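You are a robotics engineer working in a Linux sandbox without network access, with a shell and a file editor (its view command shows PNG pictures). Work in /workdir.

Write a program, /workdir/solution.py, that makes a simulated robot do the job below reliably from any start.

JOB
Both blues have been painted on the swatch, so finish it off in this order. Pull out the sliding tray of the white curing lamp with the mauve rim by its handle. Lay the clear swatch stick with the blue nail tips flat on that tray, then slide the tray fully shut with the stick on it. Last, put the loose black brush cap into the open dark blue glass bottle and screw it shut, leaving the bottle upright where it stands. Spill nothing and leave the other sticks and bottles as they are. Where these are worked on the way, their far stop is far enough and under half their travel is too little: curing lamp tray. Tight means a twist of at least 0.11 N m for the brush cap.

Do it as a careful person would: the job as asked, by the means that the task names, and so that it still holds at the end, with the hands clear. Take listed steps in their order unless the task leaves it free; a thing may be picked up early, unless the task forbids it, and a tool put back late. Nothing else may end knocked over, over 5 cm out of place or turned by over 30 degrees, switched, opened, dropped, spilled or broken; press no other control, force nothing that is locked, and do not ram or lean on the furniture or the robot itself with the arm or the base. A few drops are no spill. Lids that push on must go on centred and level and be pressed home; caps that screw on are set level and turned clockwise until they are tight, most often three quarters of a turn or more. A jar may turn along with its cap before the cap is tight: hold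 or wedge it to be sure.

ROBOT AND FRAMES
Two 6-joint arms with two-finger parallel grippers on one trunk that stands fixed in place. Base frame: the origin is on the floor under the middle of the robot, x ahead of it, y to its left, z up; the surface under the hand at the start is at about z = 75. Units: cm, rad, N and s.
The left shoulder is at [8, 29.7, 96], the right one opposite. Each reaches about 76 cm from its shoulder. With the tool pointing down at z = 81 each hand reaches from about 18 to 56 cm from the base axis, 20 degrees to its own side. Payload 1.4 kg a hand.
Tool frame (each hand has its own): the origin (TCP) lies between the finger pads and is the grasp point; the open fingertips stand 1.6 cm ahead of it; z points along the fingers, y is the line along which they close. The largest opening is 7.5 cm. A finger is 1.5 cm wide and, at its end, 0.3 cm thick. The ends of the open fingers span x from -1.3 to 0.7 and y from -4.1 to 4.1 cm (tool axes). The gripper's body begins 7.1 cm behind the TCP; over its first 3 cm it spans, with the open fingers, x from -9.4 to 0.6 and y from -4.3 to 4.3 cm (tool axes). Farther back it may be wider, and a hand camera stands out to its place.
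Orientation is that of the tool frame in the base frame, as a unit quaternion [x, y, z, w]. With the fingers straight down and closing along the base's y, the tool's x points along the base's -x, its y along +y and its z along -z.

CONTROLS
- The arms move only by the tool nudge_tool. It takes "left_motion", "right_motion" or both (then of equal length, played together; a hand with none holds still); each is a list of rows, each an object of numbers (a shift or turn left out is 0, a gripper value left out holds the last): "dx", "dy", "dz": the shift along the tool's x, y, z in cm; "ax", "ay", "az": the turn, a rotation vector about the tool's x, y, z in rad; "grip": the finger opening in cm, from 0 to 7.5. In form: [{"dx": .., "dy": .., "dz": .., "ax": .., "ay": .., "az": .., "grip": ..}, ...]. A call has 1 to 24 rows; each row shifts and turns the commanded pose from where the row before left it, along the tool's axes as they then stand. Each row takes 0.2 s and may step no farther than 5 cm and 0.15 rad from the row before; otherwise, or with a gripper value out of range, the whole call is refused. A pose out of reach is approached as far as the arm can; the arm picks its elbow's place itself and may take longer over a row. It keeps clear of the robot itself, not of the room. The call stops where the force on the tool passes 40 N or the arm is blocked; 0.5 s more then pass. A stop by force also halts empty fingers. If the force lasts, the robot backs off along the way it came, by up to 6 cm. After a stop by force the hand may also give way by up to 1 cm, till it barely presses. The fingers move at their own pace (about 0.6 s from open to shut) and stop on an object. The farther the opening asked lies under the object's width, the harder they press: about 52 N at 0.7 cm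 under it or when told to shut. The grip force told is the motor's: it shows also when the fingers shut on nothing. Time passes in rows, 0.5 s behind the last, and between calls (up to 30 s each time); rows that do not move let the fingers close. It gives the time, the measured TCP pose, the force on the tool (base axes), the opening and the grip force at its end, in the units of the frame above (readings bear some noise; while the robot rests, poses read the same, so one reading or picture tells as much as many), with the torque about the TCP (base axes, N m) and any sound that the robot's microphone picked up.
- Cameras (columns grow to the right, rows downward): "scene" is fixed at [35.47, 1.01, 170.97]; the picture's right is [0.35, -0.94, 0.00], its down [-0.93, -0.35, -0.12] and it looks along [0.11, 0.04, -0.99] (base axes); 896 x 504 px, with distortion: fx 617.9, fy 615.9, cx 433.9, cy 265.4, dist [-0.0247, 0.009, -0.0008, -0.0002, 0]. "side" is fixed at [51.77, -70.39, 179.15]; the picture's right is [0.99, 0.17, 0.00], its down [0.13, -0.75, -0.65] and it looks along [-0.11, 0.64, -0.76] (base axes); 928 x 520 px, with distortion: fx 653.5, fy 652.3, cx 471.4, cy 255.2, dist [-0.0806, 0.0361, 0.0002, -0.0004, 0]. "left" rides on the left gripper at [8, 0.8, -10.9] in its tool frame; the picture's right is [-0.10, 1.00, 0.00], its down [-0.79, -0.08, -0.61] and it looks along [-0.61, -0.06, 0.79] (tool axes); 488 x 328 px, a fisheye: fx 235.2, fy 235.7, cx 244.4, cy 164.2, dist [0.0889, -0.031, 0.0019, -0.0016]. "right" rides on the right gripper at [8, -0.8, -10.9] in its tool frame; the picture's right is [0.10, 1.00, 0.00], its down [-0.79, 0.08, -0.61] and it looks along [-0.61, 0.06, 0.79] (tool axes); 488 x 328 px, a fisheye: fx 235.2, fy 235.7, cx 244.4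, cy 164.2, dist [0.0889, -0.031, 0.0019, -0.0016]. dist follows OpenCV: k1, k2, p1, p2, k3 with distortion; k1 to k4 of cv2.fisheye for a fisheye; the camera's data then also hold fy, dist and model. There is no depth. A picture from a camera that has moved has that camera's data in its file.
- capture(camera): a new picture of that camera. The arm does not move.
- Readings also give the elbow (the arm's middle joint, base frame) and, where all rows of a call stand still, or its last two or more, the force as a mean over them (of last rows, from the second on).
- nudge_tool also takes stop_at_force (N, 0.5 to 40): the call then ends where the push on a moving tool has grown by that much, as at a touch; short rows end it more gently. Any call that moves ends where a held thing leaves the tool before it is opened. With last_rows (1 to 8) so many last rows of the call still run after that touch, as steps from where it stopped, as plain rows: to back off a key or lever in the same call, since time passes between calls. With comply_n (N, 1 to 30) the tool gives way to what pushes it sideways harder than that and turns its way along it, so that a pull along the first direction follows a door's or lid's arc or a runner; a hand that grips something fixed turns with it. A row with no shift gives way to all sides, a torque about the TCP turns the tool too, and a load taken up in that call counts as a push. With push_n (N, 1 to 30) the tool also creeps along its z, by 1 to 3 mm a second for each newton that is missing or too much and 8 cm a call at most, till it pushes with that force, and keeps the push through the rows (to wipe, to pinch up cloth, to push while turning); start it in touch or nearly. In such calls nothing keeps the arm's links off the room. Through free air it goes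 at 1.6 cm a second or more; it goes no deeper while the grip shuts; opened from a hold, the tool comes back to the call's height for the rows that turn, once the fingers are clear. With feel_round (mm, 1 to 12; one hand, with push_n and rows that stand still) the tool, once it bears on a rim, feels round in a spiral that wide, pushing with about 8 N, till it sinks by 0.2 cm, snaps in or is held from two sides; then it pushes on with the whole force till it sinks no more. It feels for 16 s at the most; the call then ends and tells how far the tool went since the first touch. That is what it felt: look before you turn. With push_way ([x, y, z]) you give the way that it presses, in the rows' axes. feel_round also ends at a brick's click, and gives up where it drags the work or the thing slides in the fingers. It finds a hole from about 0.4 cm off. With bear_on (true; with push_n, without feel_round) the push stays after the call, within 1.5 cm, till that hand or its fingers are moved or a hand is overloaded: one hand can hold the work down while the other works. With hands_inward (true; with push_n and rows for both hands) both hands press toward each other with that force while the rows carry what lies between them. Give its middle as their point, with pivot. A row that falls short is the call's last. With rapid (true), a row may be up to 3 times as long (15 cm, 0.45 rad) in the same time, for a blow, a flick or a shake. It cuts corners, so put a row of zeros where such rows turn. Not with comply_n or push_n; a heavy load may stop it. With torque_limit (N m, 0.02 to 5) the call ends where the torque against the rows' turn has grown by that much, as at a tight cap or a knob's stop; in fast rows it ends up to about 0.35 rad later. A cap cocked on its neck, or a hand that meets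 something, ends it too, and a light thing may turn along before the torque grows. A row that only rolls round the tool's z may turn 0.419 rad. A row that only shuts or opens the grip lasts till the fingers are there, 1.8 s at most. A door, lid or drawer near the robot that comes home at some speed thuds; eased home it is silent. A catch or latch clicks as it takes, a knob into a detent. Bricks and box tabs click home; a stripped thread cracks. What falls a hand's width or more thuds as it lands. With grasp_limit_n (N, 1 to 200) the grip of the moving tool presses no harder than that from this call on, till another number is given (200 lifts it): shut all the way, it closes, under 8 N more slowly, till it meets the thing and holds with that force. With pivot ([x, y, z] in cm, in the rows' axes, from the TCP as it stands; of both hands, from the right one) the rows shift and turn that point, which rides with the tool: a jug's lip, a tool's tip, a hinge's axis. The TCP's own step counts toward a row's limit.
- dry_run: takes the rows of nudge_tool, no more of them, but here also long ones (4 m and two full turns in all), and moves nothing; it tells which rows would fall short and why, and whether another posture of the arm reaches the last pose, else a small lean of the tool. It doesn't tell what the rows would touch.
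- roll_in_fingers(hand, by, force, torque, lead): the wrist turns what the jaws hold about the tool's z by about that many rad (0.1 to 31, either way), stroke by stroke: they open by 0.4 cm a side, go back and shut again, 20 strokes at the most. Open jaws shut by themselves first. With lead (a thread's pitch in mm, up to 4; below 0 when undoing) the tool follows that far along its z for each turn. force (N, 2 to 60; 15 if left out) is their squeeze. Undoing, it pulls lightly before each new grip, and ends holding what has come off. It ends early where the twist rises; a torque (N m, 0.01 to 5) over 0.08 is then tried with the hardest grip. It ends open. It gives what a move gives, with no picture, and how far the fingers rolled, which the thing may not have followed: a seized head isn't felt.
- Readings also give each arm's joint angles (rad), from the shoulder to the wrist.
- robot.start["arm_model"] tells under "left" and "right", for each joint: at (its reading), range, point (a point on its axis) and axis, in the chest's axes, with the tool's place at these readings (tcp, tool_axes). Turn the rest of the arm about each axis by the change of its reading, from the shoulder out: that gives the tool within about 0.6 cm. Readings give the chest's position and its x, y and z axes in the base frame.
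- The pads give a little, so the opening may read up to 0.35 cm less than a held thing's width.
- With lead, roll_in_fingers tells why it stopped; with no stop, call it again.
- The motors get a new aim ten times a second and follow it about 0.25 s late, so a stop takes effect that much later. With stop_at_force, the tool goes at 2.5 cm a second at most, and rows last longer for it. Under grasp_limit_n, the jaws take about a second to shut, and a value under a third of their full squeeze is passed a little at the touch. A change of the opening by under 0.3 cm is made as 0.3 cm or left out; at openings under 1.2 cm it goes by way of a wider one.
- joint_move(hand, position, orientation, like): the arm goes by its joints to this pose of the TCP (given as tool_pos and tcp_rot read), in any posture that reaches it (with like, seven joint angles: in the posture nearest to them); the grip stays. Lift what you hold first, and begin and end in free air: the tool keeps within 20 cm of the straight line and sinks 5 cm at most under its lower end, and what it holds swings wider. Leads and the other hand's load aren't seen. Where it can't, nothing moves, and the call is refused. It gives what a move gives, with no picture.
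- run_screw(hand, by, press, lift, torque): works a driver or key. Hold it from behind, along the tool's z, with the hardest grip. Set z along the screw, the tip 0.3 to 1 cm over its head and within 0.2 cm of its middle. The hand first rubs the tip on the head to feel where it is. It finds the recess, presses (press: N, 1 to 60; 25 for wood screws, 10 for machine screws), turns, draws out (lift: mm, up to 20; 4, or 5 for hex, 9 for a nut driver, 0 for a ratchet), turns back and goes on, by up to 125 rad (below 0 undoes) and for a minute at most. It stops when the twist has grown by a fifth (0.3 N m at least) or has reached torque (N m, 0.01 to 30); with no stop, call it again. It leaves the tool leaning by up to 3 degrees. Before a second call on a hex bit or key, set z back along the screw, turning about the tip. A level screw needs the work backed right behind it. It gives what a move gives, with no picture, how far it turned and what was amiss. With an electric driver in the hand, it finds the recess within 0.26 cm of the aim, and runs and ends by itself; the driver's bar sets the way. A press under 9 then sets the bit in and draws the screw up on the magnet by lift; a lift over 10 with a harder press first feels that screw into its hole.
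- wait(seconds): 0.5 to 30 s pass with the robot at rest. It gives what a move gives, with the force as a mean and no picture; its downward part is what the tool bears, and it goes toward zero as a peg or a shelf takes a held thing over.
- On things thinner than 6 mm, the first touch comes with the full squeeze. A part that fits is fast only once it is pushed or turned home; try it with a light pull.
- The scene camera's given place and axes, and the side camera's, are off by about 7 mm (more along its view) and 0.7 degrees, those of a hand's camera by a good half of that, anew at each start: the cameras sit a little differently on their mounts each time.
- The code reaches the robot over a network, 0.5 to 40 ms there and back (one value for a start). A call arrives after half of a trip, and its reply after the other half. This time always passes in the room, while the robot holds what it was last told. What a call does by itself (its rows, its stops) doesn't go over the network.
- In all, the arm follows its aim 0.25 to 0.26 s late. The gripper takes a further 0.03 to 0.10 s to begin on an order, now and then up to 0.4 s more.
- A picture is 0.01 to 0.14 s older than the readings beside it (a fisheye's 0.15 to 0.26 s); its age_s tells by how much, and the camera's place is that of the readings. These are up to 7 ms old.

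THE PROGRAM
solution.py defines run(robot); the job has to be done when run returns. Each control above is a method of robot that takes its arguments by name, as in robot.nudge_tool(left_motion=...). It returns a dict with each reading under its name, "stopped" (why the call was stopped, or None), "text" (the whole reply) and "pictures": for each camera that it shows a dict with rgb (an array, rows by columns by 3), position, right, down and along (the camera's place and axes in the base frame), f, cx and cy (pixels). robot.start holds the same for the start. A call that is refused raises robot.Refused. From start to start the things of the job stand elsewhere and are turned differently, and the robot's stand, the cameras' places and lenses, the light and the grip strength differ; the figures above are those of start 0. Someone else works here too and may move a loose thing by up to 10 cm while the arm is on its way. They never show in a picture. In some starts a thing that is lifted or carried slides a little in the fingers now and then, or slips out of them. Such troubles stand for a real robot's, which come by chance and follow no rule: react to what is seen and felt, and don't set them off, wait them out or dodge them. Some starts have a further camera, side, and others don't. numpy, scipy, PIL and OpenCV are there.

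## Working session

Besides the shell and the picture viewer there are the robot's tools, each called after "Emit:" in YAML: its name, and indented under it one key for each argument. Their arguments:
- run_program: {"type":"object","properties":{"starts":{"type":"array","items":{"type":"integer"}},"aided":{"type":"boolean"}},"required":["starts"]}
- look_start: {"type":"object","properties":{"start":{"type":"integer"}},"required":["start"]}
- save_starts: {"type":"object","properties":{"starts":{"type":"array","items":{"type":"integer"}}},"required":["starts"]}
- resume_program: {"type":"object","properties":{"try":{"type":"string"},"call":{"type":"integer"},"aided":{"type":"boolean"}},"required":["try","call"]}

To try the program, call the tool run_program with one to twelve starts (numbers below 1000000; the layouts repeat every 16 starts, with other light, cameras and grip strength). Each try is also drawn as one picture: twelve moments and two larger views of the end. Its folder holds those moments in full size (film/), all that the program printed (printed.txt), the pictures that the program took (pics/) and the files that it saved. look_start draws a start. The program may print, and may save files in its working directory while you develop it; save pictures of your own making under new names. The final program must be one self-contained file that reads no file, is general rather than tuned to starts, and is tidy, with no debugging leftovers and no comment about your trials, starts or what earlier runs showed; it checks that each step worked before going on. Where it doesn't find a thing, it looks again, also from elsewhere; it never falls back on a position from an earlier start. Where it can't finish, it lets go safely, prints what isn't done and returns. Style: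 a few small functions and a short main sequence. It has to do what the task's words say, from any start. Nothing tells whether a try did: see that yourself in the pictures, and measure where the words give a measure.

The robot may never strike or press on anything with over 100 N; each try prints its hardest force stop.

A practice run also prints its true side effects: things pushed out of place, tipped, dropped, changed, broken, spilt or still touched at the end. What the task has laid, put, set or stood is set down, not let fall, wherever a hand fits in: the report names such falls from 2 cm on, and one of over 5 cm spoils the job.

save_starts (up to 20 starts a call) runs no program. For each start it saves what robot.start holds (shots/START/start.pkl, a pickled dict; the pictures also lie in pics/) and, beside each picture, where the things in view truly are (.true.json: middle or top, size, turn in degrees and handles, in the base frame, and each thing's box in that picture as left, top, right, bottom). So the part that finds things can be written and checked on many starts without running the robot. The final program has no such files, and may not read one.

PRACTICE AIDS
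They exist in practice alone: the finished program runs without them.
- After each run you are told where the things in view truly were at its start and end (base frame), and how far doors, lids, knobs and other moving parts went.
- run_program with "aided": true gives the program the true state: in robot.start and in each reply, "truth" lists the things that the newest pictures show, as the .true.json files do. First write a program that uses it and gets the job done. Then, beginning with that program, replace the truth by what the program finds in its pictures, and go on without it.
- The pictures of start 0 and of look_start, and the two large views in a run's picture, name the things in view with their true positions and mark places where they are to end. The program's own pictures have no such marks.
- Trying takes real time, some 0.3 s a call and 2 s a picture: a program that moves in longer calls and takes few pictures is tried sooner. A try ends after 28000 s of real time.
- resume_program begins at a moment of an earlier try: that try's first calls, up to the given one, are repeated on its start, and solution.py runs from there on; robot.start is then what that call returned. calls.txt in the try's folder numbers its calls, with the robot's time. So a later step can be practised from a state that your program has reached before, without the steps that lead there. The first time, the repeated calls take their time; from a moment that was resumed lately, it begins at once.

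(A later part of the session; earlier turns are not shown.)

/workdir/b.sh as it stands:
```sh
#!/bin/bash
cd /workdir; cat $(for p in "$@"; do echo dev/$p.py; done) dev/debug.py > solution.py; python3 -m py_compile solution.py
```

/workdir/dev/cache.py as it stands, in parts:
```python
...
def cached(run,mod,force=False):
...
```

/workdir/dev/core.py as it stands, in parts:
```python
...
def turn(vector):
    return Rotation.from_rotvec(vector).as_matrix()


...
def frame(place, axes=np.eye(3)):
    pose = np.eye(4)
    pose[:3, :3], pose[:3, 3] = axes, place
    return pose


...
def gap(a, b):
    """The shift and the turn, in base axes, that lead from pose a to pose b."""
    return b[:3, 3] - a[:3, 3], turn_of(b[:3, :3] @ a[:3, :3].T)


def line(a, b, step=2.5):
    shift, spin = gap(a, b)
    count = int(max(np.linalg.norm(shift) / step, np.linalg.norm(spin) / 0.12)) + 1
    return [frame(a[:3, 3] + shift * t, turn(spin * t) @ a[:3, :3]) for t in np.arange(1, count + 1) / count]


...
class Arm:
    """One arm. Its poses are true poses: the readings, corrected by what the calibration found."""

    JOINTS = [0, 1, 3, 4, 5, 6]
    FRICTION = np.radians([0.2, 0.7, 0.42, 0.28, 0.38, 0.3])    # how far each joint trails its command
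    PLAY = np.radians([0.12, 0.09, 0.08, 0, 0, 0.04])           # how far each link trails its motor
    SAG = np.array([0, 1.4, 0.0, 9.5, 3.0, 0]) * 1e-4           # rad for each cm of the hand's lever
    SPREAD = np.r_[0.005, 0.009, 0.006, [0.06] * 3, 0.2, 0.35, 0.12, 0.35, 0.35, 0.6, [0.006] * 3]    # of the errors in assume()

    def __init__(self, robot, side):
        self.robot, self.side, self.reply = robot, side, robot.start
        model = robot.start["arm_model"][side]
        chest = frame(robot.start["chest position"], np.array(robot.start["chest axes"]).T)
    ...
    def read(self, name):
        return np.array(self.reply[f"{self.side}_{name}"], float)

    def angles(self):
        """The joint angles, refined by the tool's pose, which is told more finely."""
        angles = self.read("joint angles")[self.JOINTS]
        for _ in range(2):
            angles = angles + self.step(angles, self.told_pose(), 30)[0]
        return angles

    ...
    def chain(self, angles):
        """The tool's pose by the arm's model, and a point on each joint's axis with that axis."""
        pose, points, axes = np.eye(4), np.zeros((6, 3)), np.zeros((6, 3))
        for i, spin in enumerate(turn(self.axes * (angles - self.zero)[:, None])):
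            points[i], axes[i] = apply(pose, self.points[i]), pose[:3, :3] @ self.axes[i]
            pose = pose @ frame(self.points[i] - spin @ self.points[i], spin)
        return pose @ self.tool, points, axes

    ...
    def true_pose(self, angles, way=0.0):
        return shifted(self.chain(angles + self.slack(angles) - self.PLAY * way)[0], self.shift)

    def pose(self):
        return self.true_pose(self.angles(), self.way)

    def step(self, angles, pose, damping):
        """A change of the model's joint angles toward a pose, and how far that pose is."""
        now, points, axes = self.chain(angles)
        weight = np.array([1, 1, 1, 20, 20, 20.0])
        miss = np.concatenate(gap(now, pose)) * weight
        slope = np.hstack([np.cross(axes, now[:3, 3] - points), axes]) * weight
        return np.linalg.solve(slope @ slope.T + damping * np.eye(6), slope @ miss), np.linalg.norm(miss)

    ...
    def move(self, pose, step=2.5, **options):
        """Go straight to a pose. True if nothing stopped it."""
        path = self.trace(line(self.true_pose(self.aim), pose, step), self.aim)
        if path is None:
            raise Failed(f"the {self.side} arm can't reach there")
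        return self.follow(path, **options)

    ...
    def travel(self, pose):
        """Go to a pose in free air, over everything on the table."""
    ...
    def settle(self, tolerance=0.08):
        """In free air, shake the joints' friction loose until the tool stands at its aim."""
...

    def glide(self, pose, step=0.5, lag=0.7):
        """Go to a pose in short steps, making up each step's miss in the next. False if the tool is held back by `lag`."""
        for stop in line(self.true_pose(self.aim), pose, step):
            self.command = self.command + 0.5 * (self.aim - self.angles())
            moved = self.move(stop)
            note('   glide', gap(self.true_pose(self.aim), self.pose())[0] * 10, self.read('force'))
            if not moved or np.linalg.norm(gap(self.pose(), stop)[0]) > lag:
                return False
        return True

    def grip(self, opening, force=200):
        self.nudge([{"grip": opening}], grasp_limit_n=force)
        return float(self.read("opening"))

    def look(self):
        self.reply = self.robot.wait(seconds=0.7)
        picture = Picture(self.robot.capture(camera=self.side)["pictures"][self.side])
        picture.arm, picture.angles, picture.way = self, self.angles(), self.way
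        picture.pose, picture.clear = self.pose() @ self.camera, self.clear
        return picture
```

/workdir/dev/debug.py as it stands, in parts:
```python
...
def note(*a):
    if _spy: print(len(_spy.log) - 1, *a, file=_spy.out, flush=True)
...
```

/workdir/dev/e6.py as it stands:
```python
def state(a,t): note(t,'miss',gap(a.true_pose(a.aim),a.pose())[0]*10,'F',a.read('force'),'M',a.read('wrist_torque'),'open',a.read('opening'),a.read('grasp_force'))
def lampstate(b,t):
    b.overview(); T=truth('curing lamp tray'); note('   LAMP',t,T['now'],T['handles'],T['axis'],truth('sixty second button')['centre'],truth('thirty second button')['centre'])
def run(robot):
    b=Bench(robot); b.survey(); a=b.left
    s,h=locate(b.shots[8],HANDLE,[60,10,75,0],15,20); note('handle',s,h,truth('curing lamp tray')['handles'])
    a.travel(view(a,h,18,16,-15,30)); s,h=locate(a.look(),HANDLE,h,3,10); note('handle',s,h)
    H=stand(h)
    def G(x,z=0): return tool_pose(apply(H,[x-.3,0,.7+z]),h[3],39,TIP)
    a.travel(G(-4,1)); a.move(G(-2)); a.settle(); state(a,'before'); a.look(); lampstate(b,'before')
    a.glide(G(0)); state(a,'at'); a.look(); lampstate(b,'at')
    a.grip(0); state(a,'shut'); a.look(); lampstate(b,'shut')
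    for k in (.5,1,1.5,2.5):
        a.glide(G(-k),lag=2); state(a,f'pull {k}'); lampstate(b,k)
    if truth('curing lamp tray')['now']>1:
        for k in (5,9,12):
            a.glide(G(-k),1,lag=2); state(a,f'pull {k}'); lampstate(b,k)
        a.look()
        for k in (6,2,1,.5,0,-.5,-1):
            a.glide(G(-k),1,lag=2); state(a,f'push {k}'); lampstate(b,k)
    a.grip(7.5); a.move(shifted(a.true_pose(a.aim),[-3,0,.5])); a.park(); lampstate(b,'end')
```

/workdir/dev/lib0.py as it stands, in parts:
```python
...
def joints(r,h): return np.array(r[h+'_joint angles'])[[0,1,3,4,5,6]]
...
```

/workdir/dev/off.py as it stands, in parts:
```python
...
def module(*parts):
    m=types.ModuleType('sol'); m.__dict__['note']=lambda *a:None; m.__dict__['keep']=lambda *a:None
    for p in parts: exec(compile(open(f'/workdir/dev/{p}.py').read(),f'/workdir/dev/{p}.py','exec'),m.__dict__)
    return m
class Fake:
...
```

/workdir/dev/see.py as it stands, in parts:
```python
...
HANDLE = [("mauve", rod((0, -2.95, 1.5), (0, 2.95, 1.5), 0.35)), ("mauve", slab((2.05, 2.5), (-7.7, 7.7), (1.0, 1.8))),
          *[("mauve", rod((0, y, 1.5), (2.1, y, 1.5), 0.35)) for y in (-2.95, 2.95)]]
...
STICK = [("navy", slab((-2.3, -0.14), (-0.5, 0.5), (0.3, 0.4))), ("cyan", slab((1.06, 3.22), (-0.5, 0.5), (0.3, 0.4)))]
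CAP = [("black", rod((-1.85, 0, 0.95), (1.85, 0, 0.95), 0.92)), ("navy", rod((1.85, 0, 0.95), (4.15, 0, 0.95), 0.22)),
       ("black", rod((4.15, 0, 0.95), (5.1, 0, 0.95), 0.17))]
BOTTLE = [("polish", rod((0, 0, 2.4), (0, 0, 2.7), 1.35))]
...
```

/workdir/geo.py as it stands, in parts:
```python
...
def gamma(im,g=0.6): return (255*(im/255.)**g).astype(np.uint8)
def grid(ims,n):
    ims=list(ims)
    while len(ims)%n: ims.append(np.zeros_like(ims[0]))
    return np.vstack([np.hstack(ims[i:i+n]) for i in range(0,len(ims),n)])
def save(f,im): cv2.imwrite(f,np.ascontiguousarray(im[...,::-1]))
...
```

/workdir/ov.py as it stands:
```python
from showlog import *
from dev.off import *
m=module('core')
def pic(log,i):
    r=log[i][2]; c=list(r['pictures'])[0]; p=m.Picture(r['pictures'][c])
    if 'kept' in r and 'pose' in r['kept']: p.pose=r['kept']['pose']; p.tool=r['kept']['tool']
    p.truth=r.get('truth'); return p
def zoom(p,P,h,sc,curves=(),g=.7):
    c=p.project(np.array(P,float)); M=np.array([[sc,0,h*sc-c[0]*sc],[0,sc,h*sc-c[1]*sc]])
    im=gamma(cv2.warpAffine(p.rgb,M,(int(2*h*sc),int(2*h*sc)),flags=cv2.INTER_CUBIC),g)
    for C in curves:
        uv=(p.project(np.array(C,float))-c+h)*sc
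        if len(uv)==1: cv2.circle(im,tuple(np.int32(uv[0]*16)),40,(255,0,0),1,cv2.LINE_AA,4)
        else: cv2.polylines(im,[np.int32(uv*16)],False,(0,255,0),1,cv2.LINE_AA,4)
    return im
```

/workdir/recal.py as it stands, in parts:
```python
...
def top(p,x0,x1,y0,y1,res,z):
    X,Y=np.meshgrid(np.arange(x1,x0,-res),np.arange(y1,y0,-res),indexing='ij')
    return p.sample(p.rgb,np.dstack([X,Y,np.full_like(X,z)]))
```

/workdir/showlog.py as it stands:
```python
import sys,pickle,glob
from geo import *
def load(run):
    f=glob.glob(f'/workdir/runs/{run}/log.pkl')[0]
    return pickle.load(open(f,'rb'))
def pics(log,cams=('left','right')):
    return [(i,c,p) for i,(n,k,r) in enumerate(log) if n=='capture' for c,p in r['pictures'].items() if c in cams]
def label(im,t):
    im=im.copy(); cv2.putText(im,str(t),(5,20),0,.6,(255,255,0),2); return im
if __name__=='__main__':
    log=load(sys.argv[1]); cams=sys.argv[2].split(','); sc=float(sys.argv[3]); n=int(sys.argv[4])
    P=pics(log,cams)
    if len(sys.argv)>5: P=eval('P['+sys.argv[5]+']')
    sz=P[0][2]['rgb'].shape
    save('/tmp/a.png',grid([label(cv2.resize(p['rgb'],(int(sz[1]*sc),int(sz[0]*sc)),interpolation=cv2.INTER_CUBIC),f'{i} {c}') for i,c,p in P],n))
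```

View /tmp/a.png

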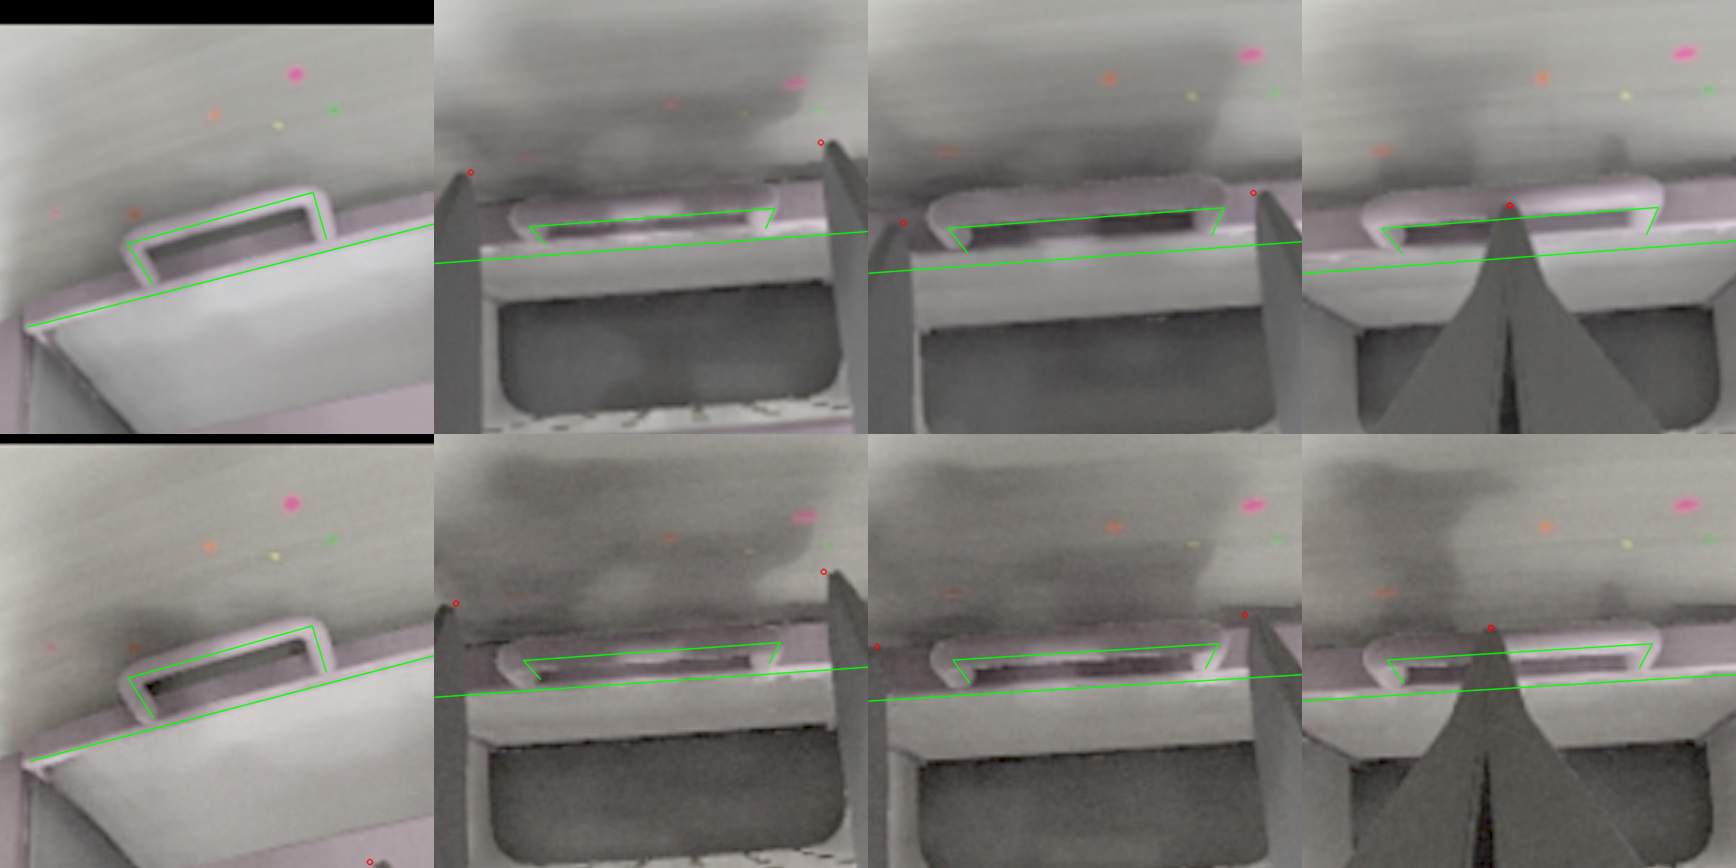

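```bash
cd /workdir; cat > dev/joints.py <<'E'
import sys; sys.path.insert(0,'/workdir')
from ov import *
def series(run,side):
    log=load(run); a=m.Arm(Fake(log[0][2]),side); q=a.angles(); C=a.chain(q)[0]; c=q.copy(); out=[]; lastq=q
    for i,(n,k,r) in enumerate(log):
        if n not in('nudge_tool','wait'): continue
        rows=k.get(side+'_motion'); c0=c.copy(); prev=c.copy()
        for w in rows or []:
            C=C@m.frame([w.get(x,0) for x in('dx','dy','dz')],m.turn([w.get(x,0) for x in('ax','ay','az')]))
            prev=c.copy()
            for _ in range(6): c=c+a.step(c,C,.05)[0]
        a.reply=r; q=a.angles()
        if r.get('stopped') and rows: C=a.chain(q)[0]; c=q.copy()
        out.append((i,n,len(rows or []),c.copy(),q,c-prev,q-lastq,a.read('force'))); lastq=q
    return a,out
if __name__=='__main__':
    a,out=series(sys.argv[1],sys.argv[2])
    for i,n,k,c,q,dc,dq,F in out:
        if int(sys.argv[3])<=i<=int(sys.argv[4]): print(i,n[:4],k,'c-q',np.degrees(c-q),'dq',np.degrees(dq))
E
python3 dev/joints.py 013_start0 left 53 90;  python3 dev/joints.py 013_start11 left 53 90
```

```text
53 nudg 1 c-q [-0.12 -0.56  0.05  0.36 -0.23  0.03] dq [-0.13 -0.04  0.05  0.04 -0.1  -0.02]
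54 nudg 12 c-q [-0.    1.1  -1.08 -0.04  0.19  0.31] dq [ 41.15  38.29 -26.17 -46.83  -0.45  31.97]
55 nudg 1 c-q [ 0.    0.99 -0.22  0.22  0.21  0.07] dq [-0.01  0.55  1.43 -2.16 -0.02  0.24]
56 wait 0 c-q [ 0.    1.01 -0.25  0.23  0.21  0.07] dq [ 0.   -0.02  0.03 -0.01  0.    0.  ]
58 nudg 1 c-q [-0.01 -0.55 -0.99  0.56  0.28  0.15] dq [ 0.01 -0.28 -1.57  2.13 -0.07 -0.08]
59 nudg 6 c-q [ 0.16 -0.92  0.36 -0.27  0.49  0.3 ] dq [  3.04  -9.96  20.24 -17.28  12.7   14.9 ]
60 nudg 4 c-q [ 0.09  0.7   0.27 -0.24  0.15  0.01] dq [  0.07  10.33   7.65 -18.14   0.35   0.29]
61 nudg 1 c-q [-0.33  0.66 -0.63  0.55 -0.42 -0.44] dq [-0.87  4.62 -6.    1.07 -0.73 -0.87]
62 nudg 6 c-q [-0.08 -0.16 -0.1   0.42  0.16 -0.09] dq [-0.24  0.44 -0.49  0.21 -0.42 -0.31]
63 nudg 6 c-q [-0.04 -0.44  0.17  0.12  0.23 -0.05] dq [ 0.05 -0.11 -0.06  0.35  0.24  0.1 ]
64 nudg 6 c-q [-0.08 -0.51 -0.03  0.07  0.18 -0.03] dq [ 0.09 -0.23  0.47 -0.18  0.16  0.04]
65 nudg 6 c-q [-0.03 -0.4  -0.04 -0.2   0.24 -0.06] dq [-0.07 -0.23 -0.1   0.18 -0.08  0.06]
66 nudg 6 c-q [ 0.03 -0.32 -0.19  0.13  0.31  0.08] dq [-0.02 -0.01  0.12 -0.55 -0.03 -0.16]
67 wait 0 c-q [ 0.02 -0.32 -0.18  0.11  0.27 -0.03] dq [ 0.    0.   -0.    0.02  0.04  0.11]
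70 nudg 1 c-q [-0.18  0.84 -0.53  0.5   0.02 -0.34] dq [-0.16  0.21 -1.39  0.5  -0.08 -0.07]
71 nudg 1 c-q [-0.31  0.59 -0.41  0.56 -0.31 -0.46] dq [-0.05  0.93 -1.46  0.57  0.07 -0.07]
72 nudg 1 c-q [-0.31  0.68 -0.34  0.36 -0.44 -0.55] dq [-0.16  0.6  -1.43  0.84  0.03 -0.05]
73 nudg 1 c-q [-0.29  0.65 -0.34  0.38 -0.42 -0.54] dq [-0.19  0.72 -1.39  0.64 -0.13 -0.14]
74 nudg 1 c-q [-0.3   0.81 -0.5   0.37 -0.42 -0.55] dq [-0.15  0.55 -1.25  0.68 -0.1  -0.11]
75 wait 0 c-q [-0.3   0.82 -0.47  0.34 -0.41 -0.55] dq [-0.   -0.01 -0.03  0.04 -0.   -0.  ]
78 nudg 1 c-q [-0.25  0.71 -0.37  0.38 -0.3  -0.3 ] dq [-0.05  0.11 -0.1  -0.04 -0.11 -0.25]
79 wait 0 c-q [-0.28  0.74 -0.41  0.39 -0.32 -0.32] dq [ 0.03 -0.02  0.04 -0.01  0.02  0.02]
82 nudg 1 c-q [ 0.05 -1.12  0.63 -0.28  0.13 -0.05] dq [ 0.11 -0.44  1.59 -0.75 -0.05  0.15]
84 nudg 1 c-q [ 0.24 -1.22  0.78 -0.66  0.57  0.3 ] dq [ 0.18 -0.76  1.57 -0.44 -0.03  0.1 ]
86 nudg 1 c-q [ 0.16 -1.16  0.89 -0.95  0.39  0.27] dq [ 0.29 -0.91  1.58 -0.52  0.54  0.22]
88 nudg 1 c-q [ 0.15 -1.33  1.04 -1.03  0.4   0.24] dq [ 0.23 -0.67  1.52 -0.71  0.12  0.2 ]
89 nudg 1 c-q [ 0.16 -1.19  0.83 -0.85  0.37  0.28] dq [ 0.21 -0.95  1.83 -0.95  0.17  0.13]
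53 nudg 1 c-q [-0.68  0.04 -0.22  0.29 -0.49 -0.19] dq [-0.06 -0.09  0.09 -0.    0.    0.06]
54 nudg 14 c-q [ 0.19  0.28 -0.02 -0.45  0.43  0.52] dq [ 52.88  40.39 -27.9  -42.41   5.18  39.91]
55 nudg 1 c-q [ 0.08  0.32  0.95 -0.48  0.37  0.2 ] dq [ 0.12  0.22  0.87 -1.24  0.06  0.32]
56 wait 0 c-q [ 0.08  0.26  0.83 -0.46  0.32  0.21] dq [-0.01  0.07  0.13 -0.02  0.05 -0.  ]
58 nudg 1 c-q [ 0.17 -1.07  0.04 -0.51  0.29  0.37] dq [-0.09 -0.2  -1.01  1.87  0.03 -0.17]
59 nudg 5 c-q [ 0.17 -0.95  0.39 -0.36  0.57  0.23] dq [  3.87  -6.5   13.92 -12.27  13.89  16.4 ]
60 nudg 4 c-q [-0.12  0.69  0.8  -0.82  0.14  0.11] dq [  0.29   9.39   7.68 -17.26   0.44   0.12]
61 nudg 1 c-q [-0.78  0.6  -0.66  0.31 -0.76 -0.75] dq [-1.11  4.38 -4.92  0.23 -0.63 -0.96]
62 nudg 6 c-q [-0.35 -0.08  0.19 -0.63 -0.28 -0.38] dq [-0.8   0.25 -0.82  0.83 -0.59 -0.57]
63 nudg 6 c-q [ 0.03 -0.31 -0.39  0.4   0.14  0.2 ] dq [-0.2  -0.05  1.05 -1.67 -0.25 -0.48]
64 nudg 6 c-q [-0.01 -0.3  -0.59 -0.06  0.13 -0.05] dq [ 0.37 -0.25 -0.17  1.16  0.38  0.74]
65 nudg 6 c-q [-0.09 -0.27 -0.65  0.23  0.03 -0.22] dq [ 0.11 -0.07 -0.18 -0.53  0.16  0.06]
66 wait 0 c-q [-0.09 -0.25 -0.64  0.22  0.06 -0.11] dq [ 0.01 -0.02 -0.01  0.02 -0.03 -0.11]
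69 nudg 1 c-q [-0.29  0.89 -0.58  0.64 -0.23 -0.37] dq [-0.26  0.19 -1.7   0.36 -0.19 -0.27]
70 wait 0 c-q [-0.31  0.94 -0.69  0.79 -0.29 -0.36] dq [ 0.02 -0.04  0.11 -0.15  0.06 -0.01]
73 nudg 1 c-q [-0.35  0.91 -0.71  0.83 -0.31 -0.39] dq [ 0.03  0.03  0.03 -0.04  0.02  0.03]
74 wait 0 c-q [-0.35  0.9  -0.72  0.84 -0.31 -0.38] dq [-0.    0.01  0.   -0.02 -0.   -0.  ]
77 nudg 1 c-q [-0.47  0.52 -0.87  0.99 -0.47 -0.42] dq [-0.12  0.96 -0.99  0.34 -0.03 -0.18]
78 nudg 1 c-q [-0.45  0.47 -0.59  0.9  -0.55 -0.47] dq [-0.26  0.65 -1.46  0.6  -0.05 -0.15]
79 nudg 1 c-q [-0.6   0.71 -0.68  0.04 -0.48 -0.52] dq [-0.08  0.36 -1.12  1.38 -0.21 -0.16]
81 nudg 1 c-q [-0.09 -0.92  0.25 -0.01  0.14  0.21] dq [ 0.19 -0.61  1.59 -1.25 -0.02  0.02]
83 nudg 1 c-q [-0.1  -1.16  0.41 -0.25 -0.12  0.31] dq [ 0.36 -0.55  1.43 -0.45  0.82  0.29]
85 nudg 1 c-q [ 0.09 -1.23  0.62 -0.64  0.2   0.48] dq [ 0.14 -0.72  1.34 -0.28 -0.12  0.12]
86 nudg 1 c-q [-0.05 -1.43  1.17 -1.01  0.13  0.36] dq [ 0.47 -0.55  0.97 -0.28  0.27  0.41]
88 nudg 1 c-q [-0.07 -1.22  0.65 -0.42  0.11  0.14] dq [ 0.03 -0.21  0.51 -0.59  0.02  0.22]
89 nudg 2 c-q [-0.08 -0.98  0.36 -0.36  0.19  0.11] dq [ 2.06 -5.27  8.89 -2.91  1.13  1.82]
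90 nudg 5 c-q [-0.05 -0.94 -0.53  0.48  0.11  0.32] dq [  0.16 -11.35  -6.99  18.12   0.19  -0.06]
```

```bash
cd /workdir; cat > /tmp/v.py <<'E'
import sys; sys.path.insert(0,'/workdir')
from recal import *
ims=[]
for run,h,ids in(('013_start0',[61.11,14.57],(33,57,68,76)),('013_start11',[56.99,4.57],(33,57,67,71))):
    log=load(run); mod=module('core','calib'); 
    from dev.cache import cached
    log,arms,scene,shots,P=cached(run,mod)
    for p in [scene]+[P[i] for i in ids if i in P]:
        im=gamma(top(p,h[0]-10,h[0]+3,h[1]-7,h[1]+7,.04,75.),.7)
        for k in range(0,len(im),25): im[k,::4]=0
        for k in range(0,im.shape[1],25): im[::4,k]=0
        ims.append(label(im,p.i))
save('/tmp/a.png',grid(ims,5))
E
python3 /tmp/v.py | tail -1
```

```text
 [ 0.95 -0.2   0.56  0.09  0.49 -1.11 -0.67 -0.38  0.03  0.61 -0.28  0.08  0.27  1.86  0.14] [ 0.37  0.08  0.4   0.48  0.42 -0.97]
```

View /tmp/a.png

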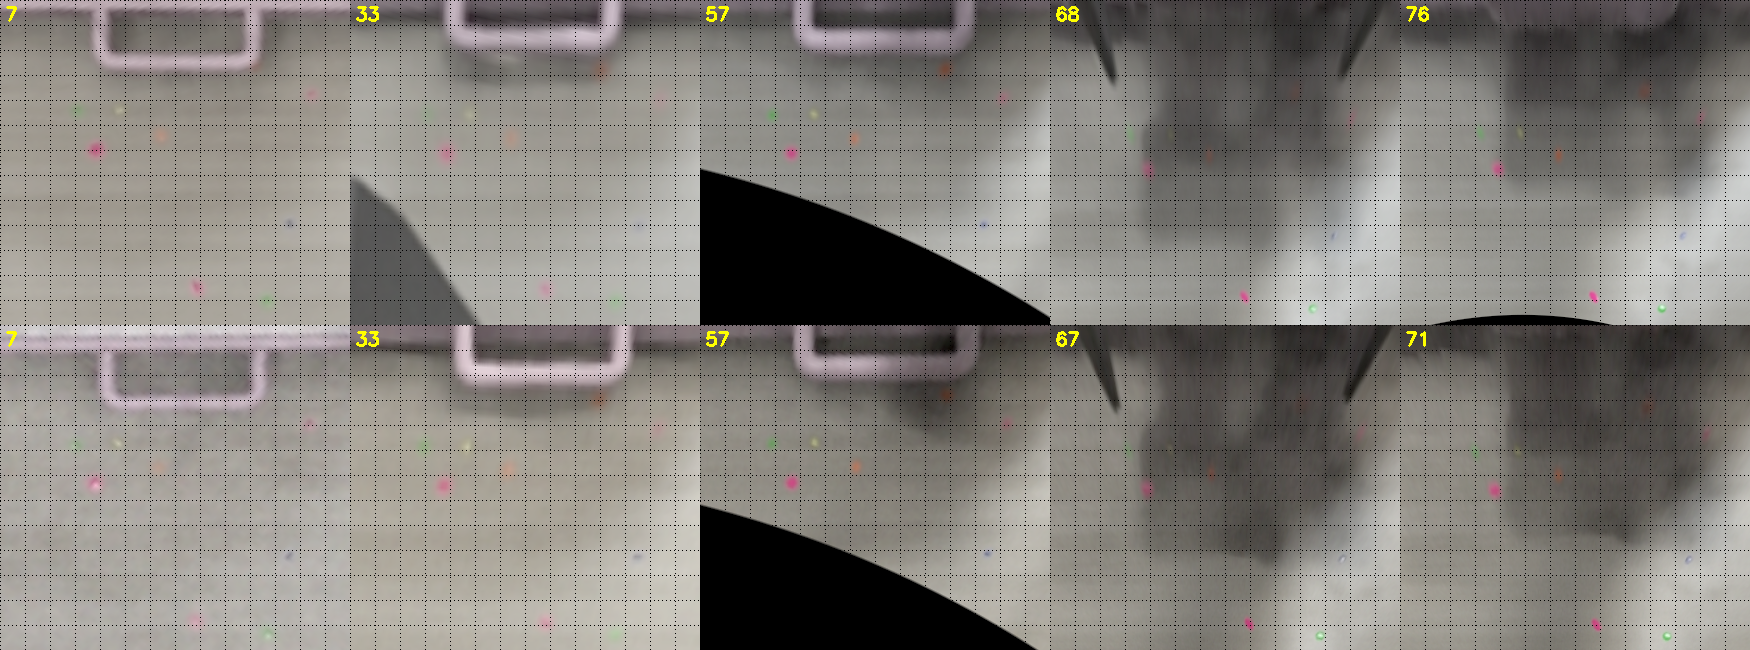

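```bash
cd /workdir; python3 - <<'E'
s=open('dev/core.py').read()
a=s.index('    def glide'); b=s.index('    def grip')
s=s[:a]+'''    def glide(self, pose, step=0.5, lag=0.9):
        """Go to a pose in short steps, making up each step's miss in the next. False if the tool is held back by `lag`."""
        for stop in line(self.true_pose(self.aim), pose, step):
            self.aim = self.aim + 0.7 * (self.angles() - self.aim)
            moved = self.move(stop, catch_up=True)
            note('   glide', gap(self.true_pose(self.aim), self.pose())[0] * 10, self.read('force'))
            if not moved or np.linalg.norm(gap(self.pose(), stop)[0]) > lag:
                return False
        return True

'''.replace(', catch_up=True','')+s[b:]
s=s.replace("[0.2, 0.7, 0.42, 0.28, 0.38, 0.3]","[0.2, 0.8, 0.48, 0.35, 0.38, 0.3]")
open('dev/core.py','w').write(s)
s=open('dev/e6.py').read()
s=s.replace("[x-.3,0,.7+z]","[x+.1,0,.5+z]").replace("a.travel(G(-4,1)); a.move(G(-2)); a.settle(); state(a,'before'); a.look(); lampstate(b,'before')","a.travel(G(-5,1.5)); a.move(G(-4,1)); a.glide(G(-1.5),lag=2); state(a,'before'); lampstate(b,'before')")
open('dev/e6.py','w').write(s)
E
./b.sh core calib see bench e6
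```

```text
(no output)
```

Emit:
run_program:
  starts: [0,11]
  aided: true

```text
start 0: the program ran to its end; ended at 143 s after 95 calls; force stops 0; side effects: none; picture: runs/014_start0/film.png
truly, at the start (base frame, cm): curing lamp tray middle [70.7, 14.5, 76.2], slid to 0.0 (shut 0.0, open 12.5); blue swatch stick middle [45.8, 19.4, 75.2], turned -151.0 degrees; curing lamp bed top [72.0, 14.5, 76.2], turned -90.0 degrees; blue polish bottle middle [46.3, 1.4, 77.6], turned -166.0 degrees; brush cap middle [41.7, -10.2, 75.9], turned -90.0 degrees; practice tip stick middle [51.3, 40.3, 75.2], turned -90.0 degrees; practice tip stick middle [54.4, 40.2, 75.2], turned -92.0 degrees; practice tip stick middle [57.5, 39.0, 75.2], turned -89.0 degrees; thirty second button middle [67.5, 18.1, 84.3], slid to -0.0 (shut 0.0, open 0.2); sixty second button middle [67.5, 14.5, 84.3], slid to -0.0 (shut 0.0, open 0.2); dryer fan middle [67.6, 37.5, 83.2], turned to -0.0 degrees (shut 0.0, open 360.0); ninety-nine second button middle [67.5, 10.9, 84.3], slid to -0.0 (shut 0.0, open 0.2); yellow swatch stick middle [59.5, -2.4, 75.3], turned 179.0 degrees; nail dryer middle [68.0, 37.5, 79.9], turned -90.0 degrees; brush cap middle [57.8, -22.4, 76.0], turned -47.0 degrees; green swatch stick middle [58.1, -26.3, 75.3], turned -177.0 degrees
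truly, at the end (base frame, cm): curing lamp tray middle [68.3, 14.9, 76.2], slid to 0.37 (shut 0.0, open 12.5); blue swatch stick middle [45.8, 19.4, 75.2], turned -151.0 degrees; curing lamp bed top [69.6, 14.9, 76.2], turned -90.0 degrees; blue polish bottle middle [46.3, 1.4, 77.6], turned -166.0 degrees; practice tip stick middle [51.3, 40.3, 75.2], turned -90.0 degrees; practice tip stick middle [54.4, 40.2, 75.2], turned -92.0 degrees; purple swatch stick middle [57.6, -43.5, 75.3], turned -178.0 degrees; lint-free wipe middle [55.6, -51.6, 75.0], its own corners [[52.2, -48.7, 75.0], [52.8, -54.9, 75.0], [59.0, -54.5, 75.0], [58.4, -48.3, 75.0]], 100% lying open; pink swatch stick middle [57.8, -37.2, 75.3], turned -179.0 degrees; orange swatch stick middle [58.2, -40.3, 75.3], turned 178.0 degrees; practice tip stick middle [57.5, 39.0, 75.2], turned -89.0 degrees; lint-free wipe middle [53.9, -59.1, 75.0], its own corners [[51.1, -55.6, 75.0], [50.5, -61.8, 75.1], [56.7, -62.6, 75.0], [57.3, -56.4, 75.1]], 100% lying open; brush cap middle [57.8, -22.4, 76.0], turned -47.0 degrees; green swatch stick middle [58.1, -26.3, 75.3], turned -177.0 degrees; brush cap middle [41.7, -10.2, 75.9], turned -90.0 degrees; cleanser dispenser lid middle [68.2, -52.5, 85.0], turned to 0.0 degrees (shut 0.0, open 125.0)
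truly, parts that move: curing lamp tray slides from 0 (shut) to 125 (open) mm: 0 at the start, 0 to 3.7 on the way, 3.7 at the end; thirty second button slides from 0 (shut) to 2 (open) mm: -0 at the start, -0 to -0 on the way, -0 at the end; sixty second button slides from 0 (shut) to 2 (open) mm: -0 at the start, -0 to -0 on the way, -0 at the end; dryer fan turns from 0 (shut) to 360 (open) degrees: -0 at the start, -0 to -0 on the way, -0 at the end; ninety-nine second button slides from 0 (shut) to 2 (open) mm: -0 at the start, -0 to -0 on the way, -0 at the end; dryer switch turns from -12 (shut) to 12 (open) degrees: -12 at the start, -12 to -12 on the way, -12 at the end; cleanser dispenser lid turns from 0 (shut) to 125 (open) degrees: 0 at the start, 0 to 0 on the way, 0 at the end

start 11: the program ran to its end; ended at 165 s after 137 calls; force stops 0; side effects: none; picture: runs/014_start11/film.png
truly, at the start (base frame, cm): curing lamp tray middle [65.7, 4.5, 76.2], slid to 0.0 (shut 0.0, open 12.5); blue swatch stick middle [38.9, 11.0, 75.2], turned 16.0 degrees; blue polish bottle middle [30.9, -24.7, 77.6], turned -100.0 degrees; brush cap middle [36.7, -20.2, 75.9], turned -90.0 degrees; practice tip stick middle [46.3, 30.3, 75.2], turned -90.0 degrees; practice tip stick middle [49.4, 30.2, 75.2], turned -92.0 degrees; brush cap middle [52.8, -32.4, 76.0], turned -47.0 degrees; practice tip stick middle [52.5, 29.0, 75.2], turned -89.0 degrees; green swatch stick middle [53.1, -36.3, 75.3], turned -177.0 degrees; yellow swatch stick middle [54.5, -12.4, 75.3], turned 179.0 degrees; spray bottle middle [56.6, 67.0, 100.5], turned -160.0 degrees; blue gel bottle middle [60.4, -33.9, 77.7], turned -4.0 degrees; dryer fan middle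 [62.6, 27.5, 83.2], turned to -0.0 degrees (shut 0.0, open 360.0); flowered work mat middle [60.8, -33.0, 75.1], turned -90.0 degrees; pink swatch stick middle [52.8, -47.2, 75.3], turned -179.0 degrees; brush cap middle [63.1, -39.6, 79.3], turned -117.0 degrees
truly, at the end (base frame, cm): curing lamp tray middle [66.6, 4.5, 76.2], slid to 0.01 (shut 0.0, open 12.5); blue swatch stick middle [38.9, 11.0, 75.2], turned 16.0 degrees; curing lamp bed top [67.8, 4.5, 76.2], turned -91.0 degrees; blue polish bottle middle [30.9, -24.7, 77.6], turned -100.0 degrees; practice tip stick middle [46.3, 30.3, 75.2], turned -90.0 degrees; brush cap middle [36.7, -20.2, 75.9], turned -90.0 degrees; practice tip stick middle [49.4, 30.2, 75.2], turned -92.0 degrees; brush cap middle [52.8, -32.4, 76.0], turned -47.0 degrees; pink swatch stick middle [52.8, -47.2, 75.3], turned -179.0 degrees; green swatch stick middle [53.1, -36.3, 75.3], turned -177.0 degrees; orange swatch stick middle [53.1, -50.3, 75.3], turned 178.0 degrees; purple swatch stick middle [52.5, -53.5, 75.3], turned -178.0 degrees; practice tip stick middle [52.5, 29.0, 75.2], turned -89.0 degrees; spray bottle middle [56.6, 67.0, 100.5], turned -160.0 degrees; lint-free wipe middle [50.6, -61.6, 75.0], its own corners [[47.2, -58.7, 75.0], [47.8, -64.9, 75.0], [54.0, -64.5, 75.0], [53.4, -58.3, 75.0]], 100% lying open; dryer fan middle [62.6, 27.5, 83.2], turned to -0.0 degrees (shut 0.0, open 360.0)
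truly, parts that move: curing lamp tray slides from 0 (shut) to 125 (open) mm: 0 at the start, 0 to 111.7 on the way, 0.1 at the end; dryer fan turns from 0 (shut) to 360 (open) degrees: -0 at the start, -0 to -0 on the way, -0 at the end; ninety-nine second button slides from 0 (shut) to 2 (open) mm: -0 at the start, -0 to -0 on the way, -0 at the end; sixty second button slides from 0 (shut) to 2 (open) mm: -0 at the start, -0 to -0 on the way, -0 at the end; thirty second button slides from 0 (shut) to 2 (open) mm: -0 at the start, -0 to -0 on the way, -0 at the end; dryer switch turns from -12 (shut) to 12 (open) degrees: -12 at the start, -12 to -12 on the way, -12 at the end
```

```bash
cd /workdir; grep -v calib runs/014*/notes.txt | cut -d: -f2- | cut -c1-130
```

```text
52 agreeing 1.0
52 handle 0.7795829176902771 [61.25 14.39 75.    0.  ] [[61.8, 14.5, 76.5]]
57 handle 0.7139483094215393 [61.2  14.47 75.    1.  ]
62    glide [-0.83 -0.46  0.15] [-5.1  0.   2.1]
63    glide [ 0.19 -1.89  1.22] [-6.4  1.5  2.5]
64    glide [-0.1  -1.92  0.86] [-4.5  1.7  1.5]
65    glide [-1.19 -0.67  0.47] [-8.3  2.5 -0.1]
66    glide [ 0.21 -0.56  0.9 ] [-6.   1.2  1.5]
67    glide [-0.12 -1.29  0.54] [-6.2  1.1  0.5]
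67 before miss [-0.12 -1.29  0.54] F [-6.2  1.1  0.5] M [-0.04 -0.06  0.05] open 7.52 0.1
68    LAMP before 0.0 [[61.8, 14.5, 76.5]] [-1.0, 0.0, 0.0] [67.5, 14.5, 84.3] [67.5, 18.1, 84.3]
69    glide [-0.27 -1.35  0.76] [-5.8  1.6  1.7]
70    glide [-0.33 -1.5   0.75] [-7.9  1.7  1.9]
71    glide [-0.25 -0.75  0.06] [-9.4  1.5  3.2]
72    glide [-0.28 -1.06  0.45] [-8.5  2.2  2. ]
72 at miss [-0.28 -1.06  0.45] F [-8.5  2.2  2. ] M [-0.08 -0.08  0.05] open 7.52 0.2
75    LAMP at 0.0 [[61.8, 14.5, 76.5]] [-1.0, 0.0, 0.0] [67.5, 14.5, 84.3] [67.5, 18.1, 84.3]
76 shut miss [ 0.02 -1.08  0.72] F [-3.5 -0.5  1.5] M [0.05 0.   0.09] open 6.44 51.5
79    LAMP shut -0.0 [[61.8, 14.5, 76.5]] [-1.0, 0.0, 0.0] [67.5, 14.5, 84.3] [67.5, 18.1, 84.3]
80    glide [ 5.14 -0.69  1.14] [ 7.3 -3.  -2.8]
80 pull 0.5 miss [ 5.14 -0.69  1.14] F [ 7.3 -3.  -2.8] M [ 0.04  0.08 -0.03] open 6.44 51.7
81    LAMP 0.5 0.0 [[61.8, 14.6, 76.5]] [-1.0, 0.0, 0.0] [67.5, 14.5, 84.3] [67.5, 18.1, 84.3]
82    glide [ 6.35 -0.99  0.78] [ 4.5 -0.6 -3.6]
82 pull 1 miss [ 6.35 -0.99  0.78] F [ 4.5 -0.6 -3.6] M [-0.04 -0.09 -0.07] open 6.44 51.3
83    LAMP 1 0.07 [[61.5, 14.6, 76.5]] [-1.0, 0.01, 0.0] [67.2, 14.6, 84.3] [67.3, 18.2, 84.3]
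84    glide [ 2.2  -0.16  1.62] [ 9.3 -2.5 -3.5]
84 pull 1.5 miss [ 2.2  -0.16  1.62] F [ 9.3 -2.5 -3.5] M [-0.04 -0.11 -0.1 ] open 6.44 51.7
85    LAMP 1.5 0.31 [[60.5, 14.7, 76.5]] [-1.0, 0.0, 0.0] [66.5, 14.7, 84.3] [66.5, 18.3, 84.3]
86    glide [3.35 0.4  1.17] [ 7.1 -2.3 -2.2]
87    glide [0.91 0.92 1.05] [ 7.9 -2.3 -2.1]
88    glide [0.95 1.52 0.85] [ 8.8 -2.3 -1.2]
88 pull 2.5 miss [0.95 1.52 0.85] F [ 8.8 -2.3 -1.2] M [ 0.08  0.13 -0.13] open 6.44 51.3
89    LAMP 2.5 0.37 [[59.4, 14.8, 76.5]] [-1.0, 0.0, 0.0] [65.5, 14.8, 84.3] [65.5, 18.4, 84.3]
95    LAMP end 0.37 [[59.4, 14.8, 76.5]] [-1.0, 0.0, 0.0] [65.5, 14.8, 84.3] [65.5, 18.4, 84.3]
52 agreeing 1.0
52 handle 0.7892581820487976 [56.75  4.47 75.    1.  ] [[56.8, 4.5, 76.5]]
57 handle 0.6717569828033447 [57.02  4.51 75.    2.  ]
62    glide [-0.7  -0.65  0.53] [-6.3  2.3  1.8]
63    glide [-1.31 -1.89 -0.05] [-5.4  2.2  1.9]
64    glide [ 0.25 -1.18 -0.47] [-5.7  2.9  1.2]
65    glide [-0.35  0.14  0.54] [-5.3  3.   1.4]
66    glide [-0.23 -0.15  0.86] [-4.8  2.2  0.5]
67    glide [-0.33 -1.31  1.17] [-5.7  3.   1.7]
67 before miss [-0.33 -1.31  1.17] F [-5.7  3.   1.7] M [-0.02 -0.06  0.05] open 7.5 0.1
68    LAMP before 0.0 [[56.8, 4.5, 76.5]] [-1.0, 0.0, 0.0] [62.5, 4.5, 84.3] [62.5, 8.1, 84.3]
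69    glide [ 0.3  -1.1   0.03] [ 1.5 -1.1  0.3]
70    glide [-1.14 -1.46 -0.54] [-5.9  3.7  1.7]
71    glide [-0.45 -1.02  0.8 ] [-4.8  3.2  1.5]
72    glide [-1.13 -0.48  1.05] [-6.7  4.4  0.8]
72 at miss [-1.13 -0.48  1.05] F [-6.7  4.4  0.8] M [-0.03 -0.08  0.06] open 7.5 0.1
75    LAMP at 0.0 [[56.8, 4.5, 76.5]] [-1.0, 0.0, 0.0] [62.5, 4.5, 84.3] [62.5, 8.1, 84.3]
76 shut miss [-0.79 -1.    1.33] F [-2.6  1.   1.3] M [0.11 0.02 0.07] open 6.5 50.1
79    LAMP shut -0.0 [[56.8, 4.6, 76.5]] [-1.0, 0.0, 0.0] [62.5, 4.5, 84.3] [62.5, 8.1, 84.3]
80    glide [ 4.37 -1.1   1.14] [10.4 -6.6 -4. ]
80 pull 0.5 miss [ 4.37 -1.1   1.14] F [10.4 -6.6 -4. ] M [ 0.12  0.15 -0.06] open 6.5 49.9
81    LAMP 0.5 0.0 [[56.8, 4.6, 76.5]] [-1.0, 0.0, 0.0] [62.5, 4.5, 84.3] [62.5, 8.1, 84.3]
82    glide [ 5.54 -1.21  0.86] [ 8.1 -3.9 -2.6]
82 pull 1 miss [ 5.54 -1.21  0.86] F [ 8.1 -3.9 -2.6] M [ 0.12  0.07 -0.07] open 6.5 49.2
83    LAMP 1 0.3 [[56.5, 4.6, 76.5]] [-1.0, 0.0, 0.0] [62.5, 4.6, 84.3] [62.5, 8.2, 84.3]
84    glide [ 4.34 -0.89  1.29] [11.  -6.5 -5. ]
85    glide [1.69 0.62 1.23] [ 7.4 -4.5 -3.1]
85 pull 1.5 miss [1.69 0.62 1.23] F [ 7.4 -4.5 -3.1] M [ 0.11 -0.04 -0.19] open 6.5 49.5
86    LAMP 1.5 1.11 [[55.6, 4.7, 76.5]] [-1.0, 0.01, 0.0] [62.4, 4.6, 84.3] [62.4, 8.2, 84.3]
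87    glide [0.05 0.36 1.08] [ 8.1 -5.4 -3.1]
88    glide [1.21 0.18 1.05] [ 6.3 -3.5 -3.5]
89    glide [ 2.15 -0.48  0.83] [ 6.4 -3.6 -2.7]
89 pull 2.5 miss [ 2.15 -0.48  0.83] F [ 6.4 -3.6 -2.7] M [-0.17 -0.04 -0.43] open 6.5 49.9
90    LAMP 2.5 1.94 [[54.6, 4.6, 76.5]] [-1.0, 0.0, 0.0] [62.3, 4.6, 84.3] [62.3, 8.2, 84.3]
91    glide [ 2.07 -0.26  0.96] [ 8.4 -4.5 -2. ]
92    glide [1.56 0.18 0.91] [ 7.7 -4.3 -2.1]
93    glide [ 2.88 -0.31  1.25] [ 6.5 -2.9 -3.7]
93 pull 5 miss [ 2.88 -0.31  1.25] F [ 6.5 -2.9 -3.7] M [ 0.05  0.03 -0.33] open 6.5 49.9
94    LAMP 5 4.3 [[52.2, 4.6, 76.5]] [-1.0, 0.0, 0.0] [62.2, 4.6, 84.3] [62.2, 8.2, 84.3]
95    glide [1.05 1.   1.11] [ 7.9 -5.8  0.2]
96    glide [1.82 0.21 0.72] [ 6.2 -3.6 -0.5]
97    glide [1.01 0.72 0.95] [ 7.1 -2.7 -0.1]
98    glide [2.86 0.53 0.84] [ 6.8 -2.9  0.5]
99    glide [3.92 0.54 1.34] [ 8.1 -3.7 -0.4]
99 pull 9 miss [3.92 0.54 1.34] F [ 8.1 -3.7 -0.4] M [ 0.05  0.04 -0.29] open 6.5 49.7
100    LAMP 9 8.15 [[48.4, 4.6, 76.5]] [-1.0, 0.0, 0.0] [62.2, 4.6, 84.3] [62.2, 8.2, 84.3]
101    glide [1.52 1.04 1.29] [ 7.9 -4.7  0.1]
102    glide [2.01 0.41 1.22] [ 5.8 -2.4 -0.2]
103    glide [1.79 0.6  1.23] [ 6.1 -2.7 -0.7]
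104    glide [2.67 0.48 1.24] [ 4.5 -3.1  0.1]
104 pull 12 miss [2.67 0.48 1.24] F [ 4.5 -3.1  0.1] M [-0.13  0.01 -0.31] open 6.5 49.4
105    LAMP 12 11.16 [[45.2, 4.5, 76.5]] [-1.0, -0.01, 0.0] [62.1, 4.6, 84.3] [62.1, 8.2, 84.3]
108    glide [-7.68  0.93 -0.4 ] [-4.6  4.2  5.4]
109    glide [-10.05   1.1   -4.75] [-4.1  2.1  4.1]
110    glide [-7.67  2.25 -4.63] [-9.1  5.5  5.2]
111    glide [-6.59  2.43 -3.39] [-8.8  6.2  6.1]
112    glide [-2.52  1.76  0.93] [-7.1  3.7  4.6]
113    glide [-1.54  1.14  0.46] [-8.6  5.8  4.8]
113 push 6 miss [-1.54  1.14  0.46] F [-8.6  5.8  4.8] M [-0.39 -0.1   0.04] open 6.5 50.0
114    LAMP 6 5.79 [[50.8, 4.6, 76.5]] [-1.0, 0.01, 0.0] [62.3, 4.5, 84.3] [62.3, 8.1, 84.3]
115    glide [0.58 0.86 0.33] [-10.9   5.6   5.5]
116    glide [0.03 0.01 0.13] [-10.2   5.5   5.7]
117    glide [ 0.46 -0.14  0.3 ] [-8.3  4.2  3.9]
118    glide [-1.18 -0.79  0.5 ] [-7.2  4.6  4.2]
119    glide [-2.11 -0.94 -0.  ] [-7.9  2.3  4.9]
119 push 2 miss [-2.11 -0.94 -0.  ] F [-7.9  2.3  4.9] M [ 0.22 -0.07  0.22] open 6.5 49.5
120    LAMP 2 1.88 [[54.7, 4.6, 76.5]] [-1.0, 0.01, 0.0] [62.3, 4.5, 84.3] [62.3, 8.1, 84.3]
121    glide [-1.55 -1.17  0.12] [-10.4   4.5   5.6]
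122    glide [-0.4  -1.49  0.21] [-7.5  2.7  5. ]
122 push 1 miss [-0.4  -1.49  0.21] F [-7.5  2.7  5. ] M [ 0.3  -0.14  0.15] open 6.5 49.7
123    LAMP 1 0.71 [[55.9, 4.5, 76.5]] [-1.0, 0.01, 0.0] [62.3, 4.5, 84.3] [62.3, 8.1, 84.3]
124    glide [-0.96 -0.68  0.34] [-3.7 -0.9  3.5]
124 push 0.5 miss [-0.96 -0.68  0.34] F [-3.7 -0.9  3.5] M [0.56 0.   0.27] open 6.5 50.2
125    LAMP 0.5 0.33 [[56.3, 4.6, 76.5]] [-1.0, 0.01, 0.0] [62.3, 4.5, 84.3] [62.4, 8.1, 84.3]
126 heard thud
126    glide [-2.72 -0.7   0.12] [-9.3  1.8  3.6]
126 push 0 miss [-2.72 -0.7   0.12] F [-9.3  1.8  3.6] M [ 0.65 -0.15  0.21] open 6.5 50.1
127    LAMP 0 -0.0 [[56.7, 4.6, 76.5]] [-1.0, 0.01, 0.0] [62.4, 4.5, 84.3] [62.4, 8.1, 84.3]
128    glide [-4.73 -1.02  0.15] [-8.9  2.3  4.5]
128 push -0.5 miss [-4.73 -1.02  0.15] F [-8.9  2.3  4.5] M [ 0.46 -0.22  0.15] open 6.5 49.7
129    LAMP -0.5 -0.0 [[56.9, 4.6, 76.5]] [-1.0, 0.01, 0.0] [62.6, 4.5, 84.3] [62.7, 8.1, 84.3]
130    glide [-2.15 -0.71 -0.07] [-6.1  0.6  4.2]
130 push -1 miss [-2.15 -0.71 -0.07] F [-6.1  0.6  4.2] M [0.51 0.01 0.23] open 6.5 50.5
131    LAMP -1 -0.0 [[57.6, 4.7, 76.5]] [-1.0, 0.01, 0.0] [63.3, 4.6, 84.3] [63.4, 8.2, 84.3]
137    LAMP end 0.01 [[57.6, 4.7, 76.5]] [-1.0, 0.01, 0.0] [63.3, 4.6, 84.3] [63.4, 8.2, 84.3]
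```

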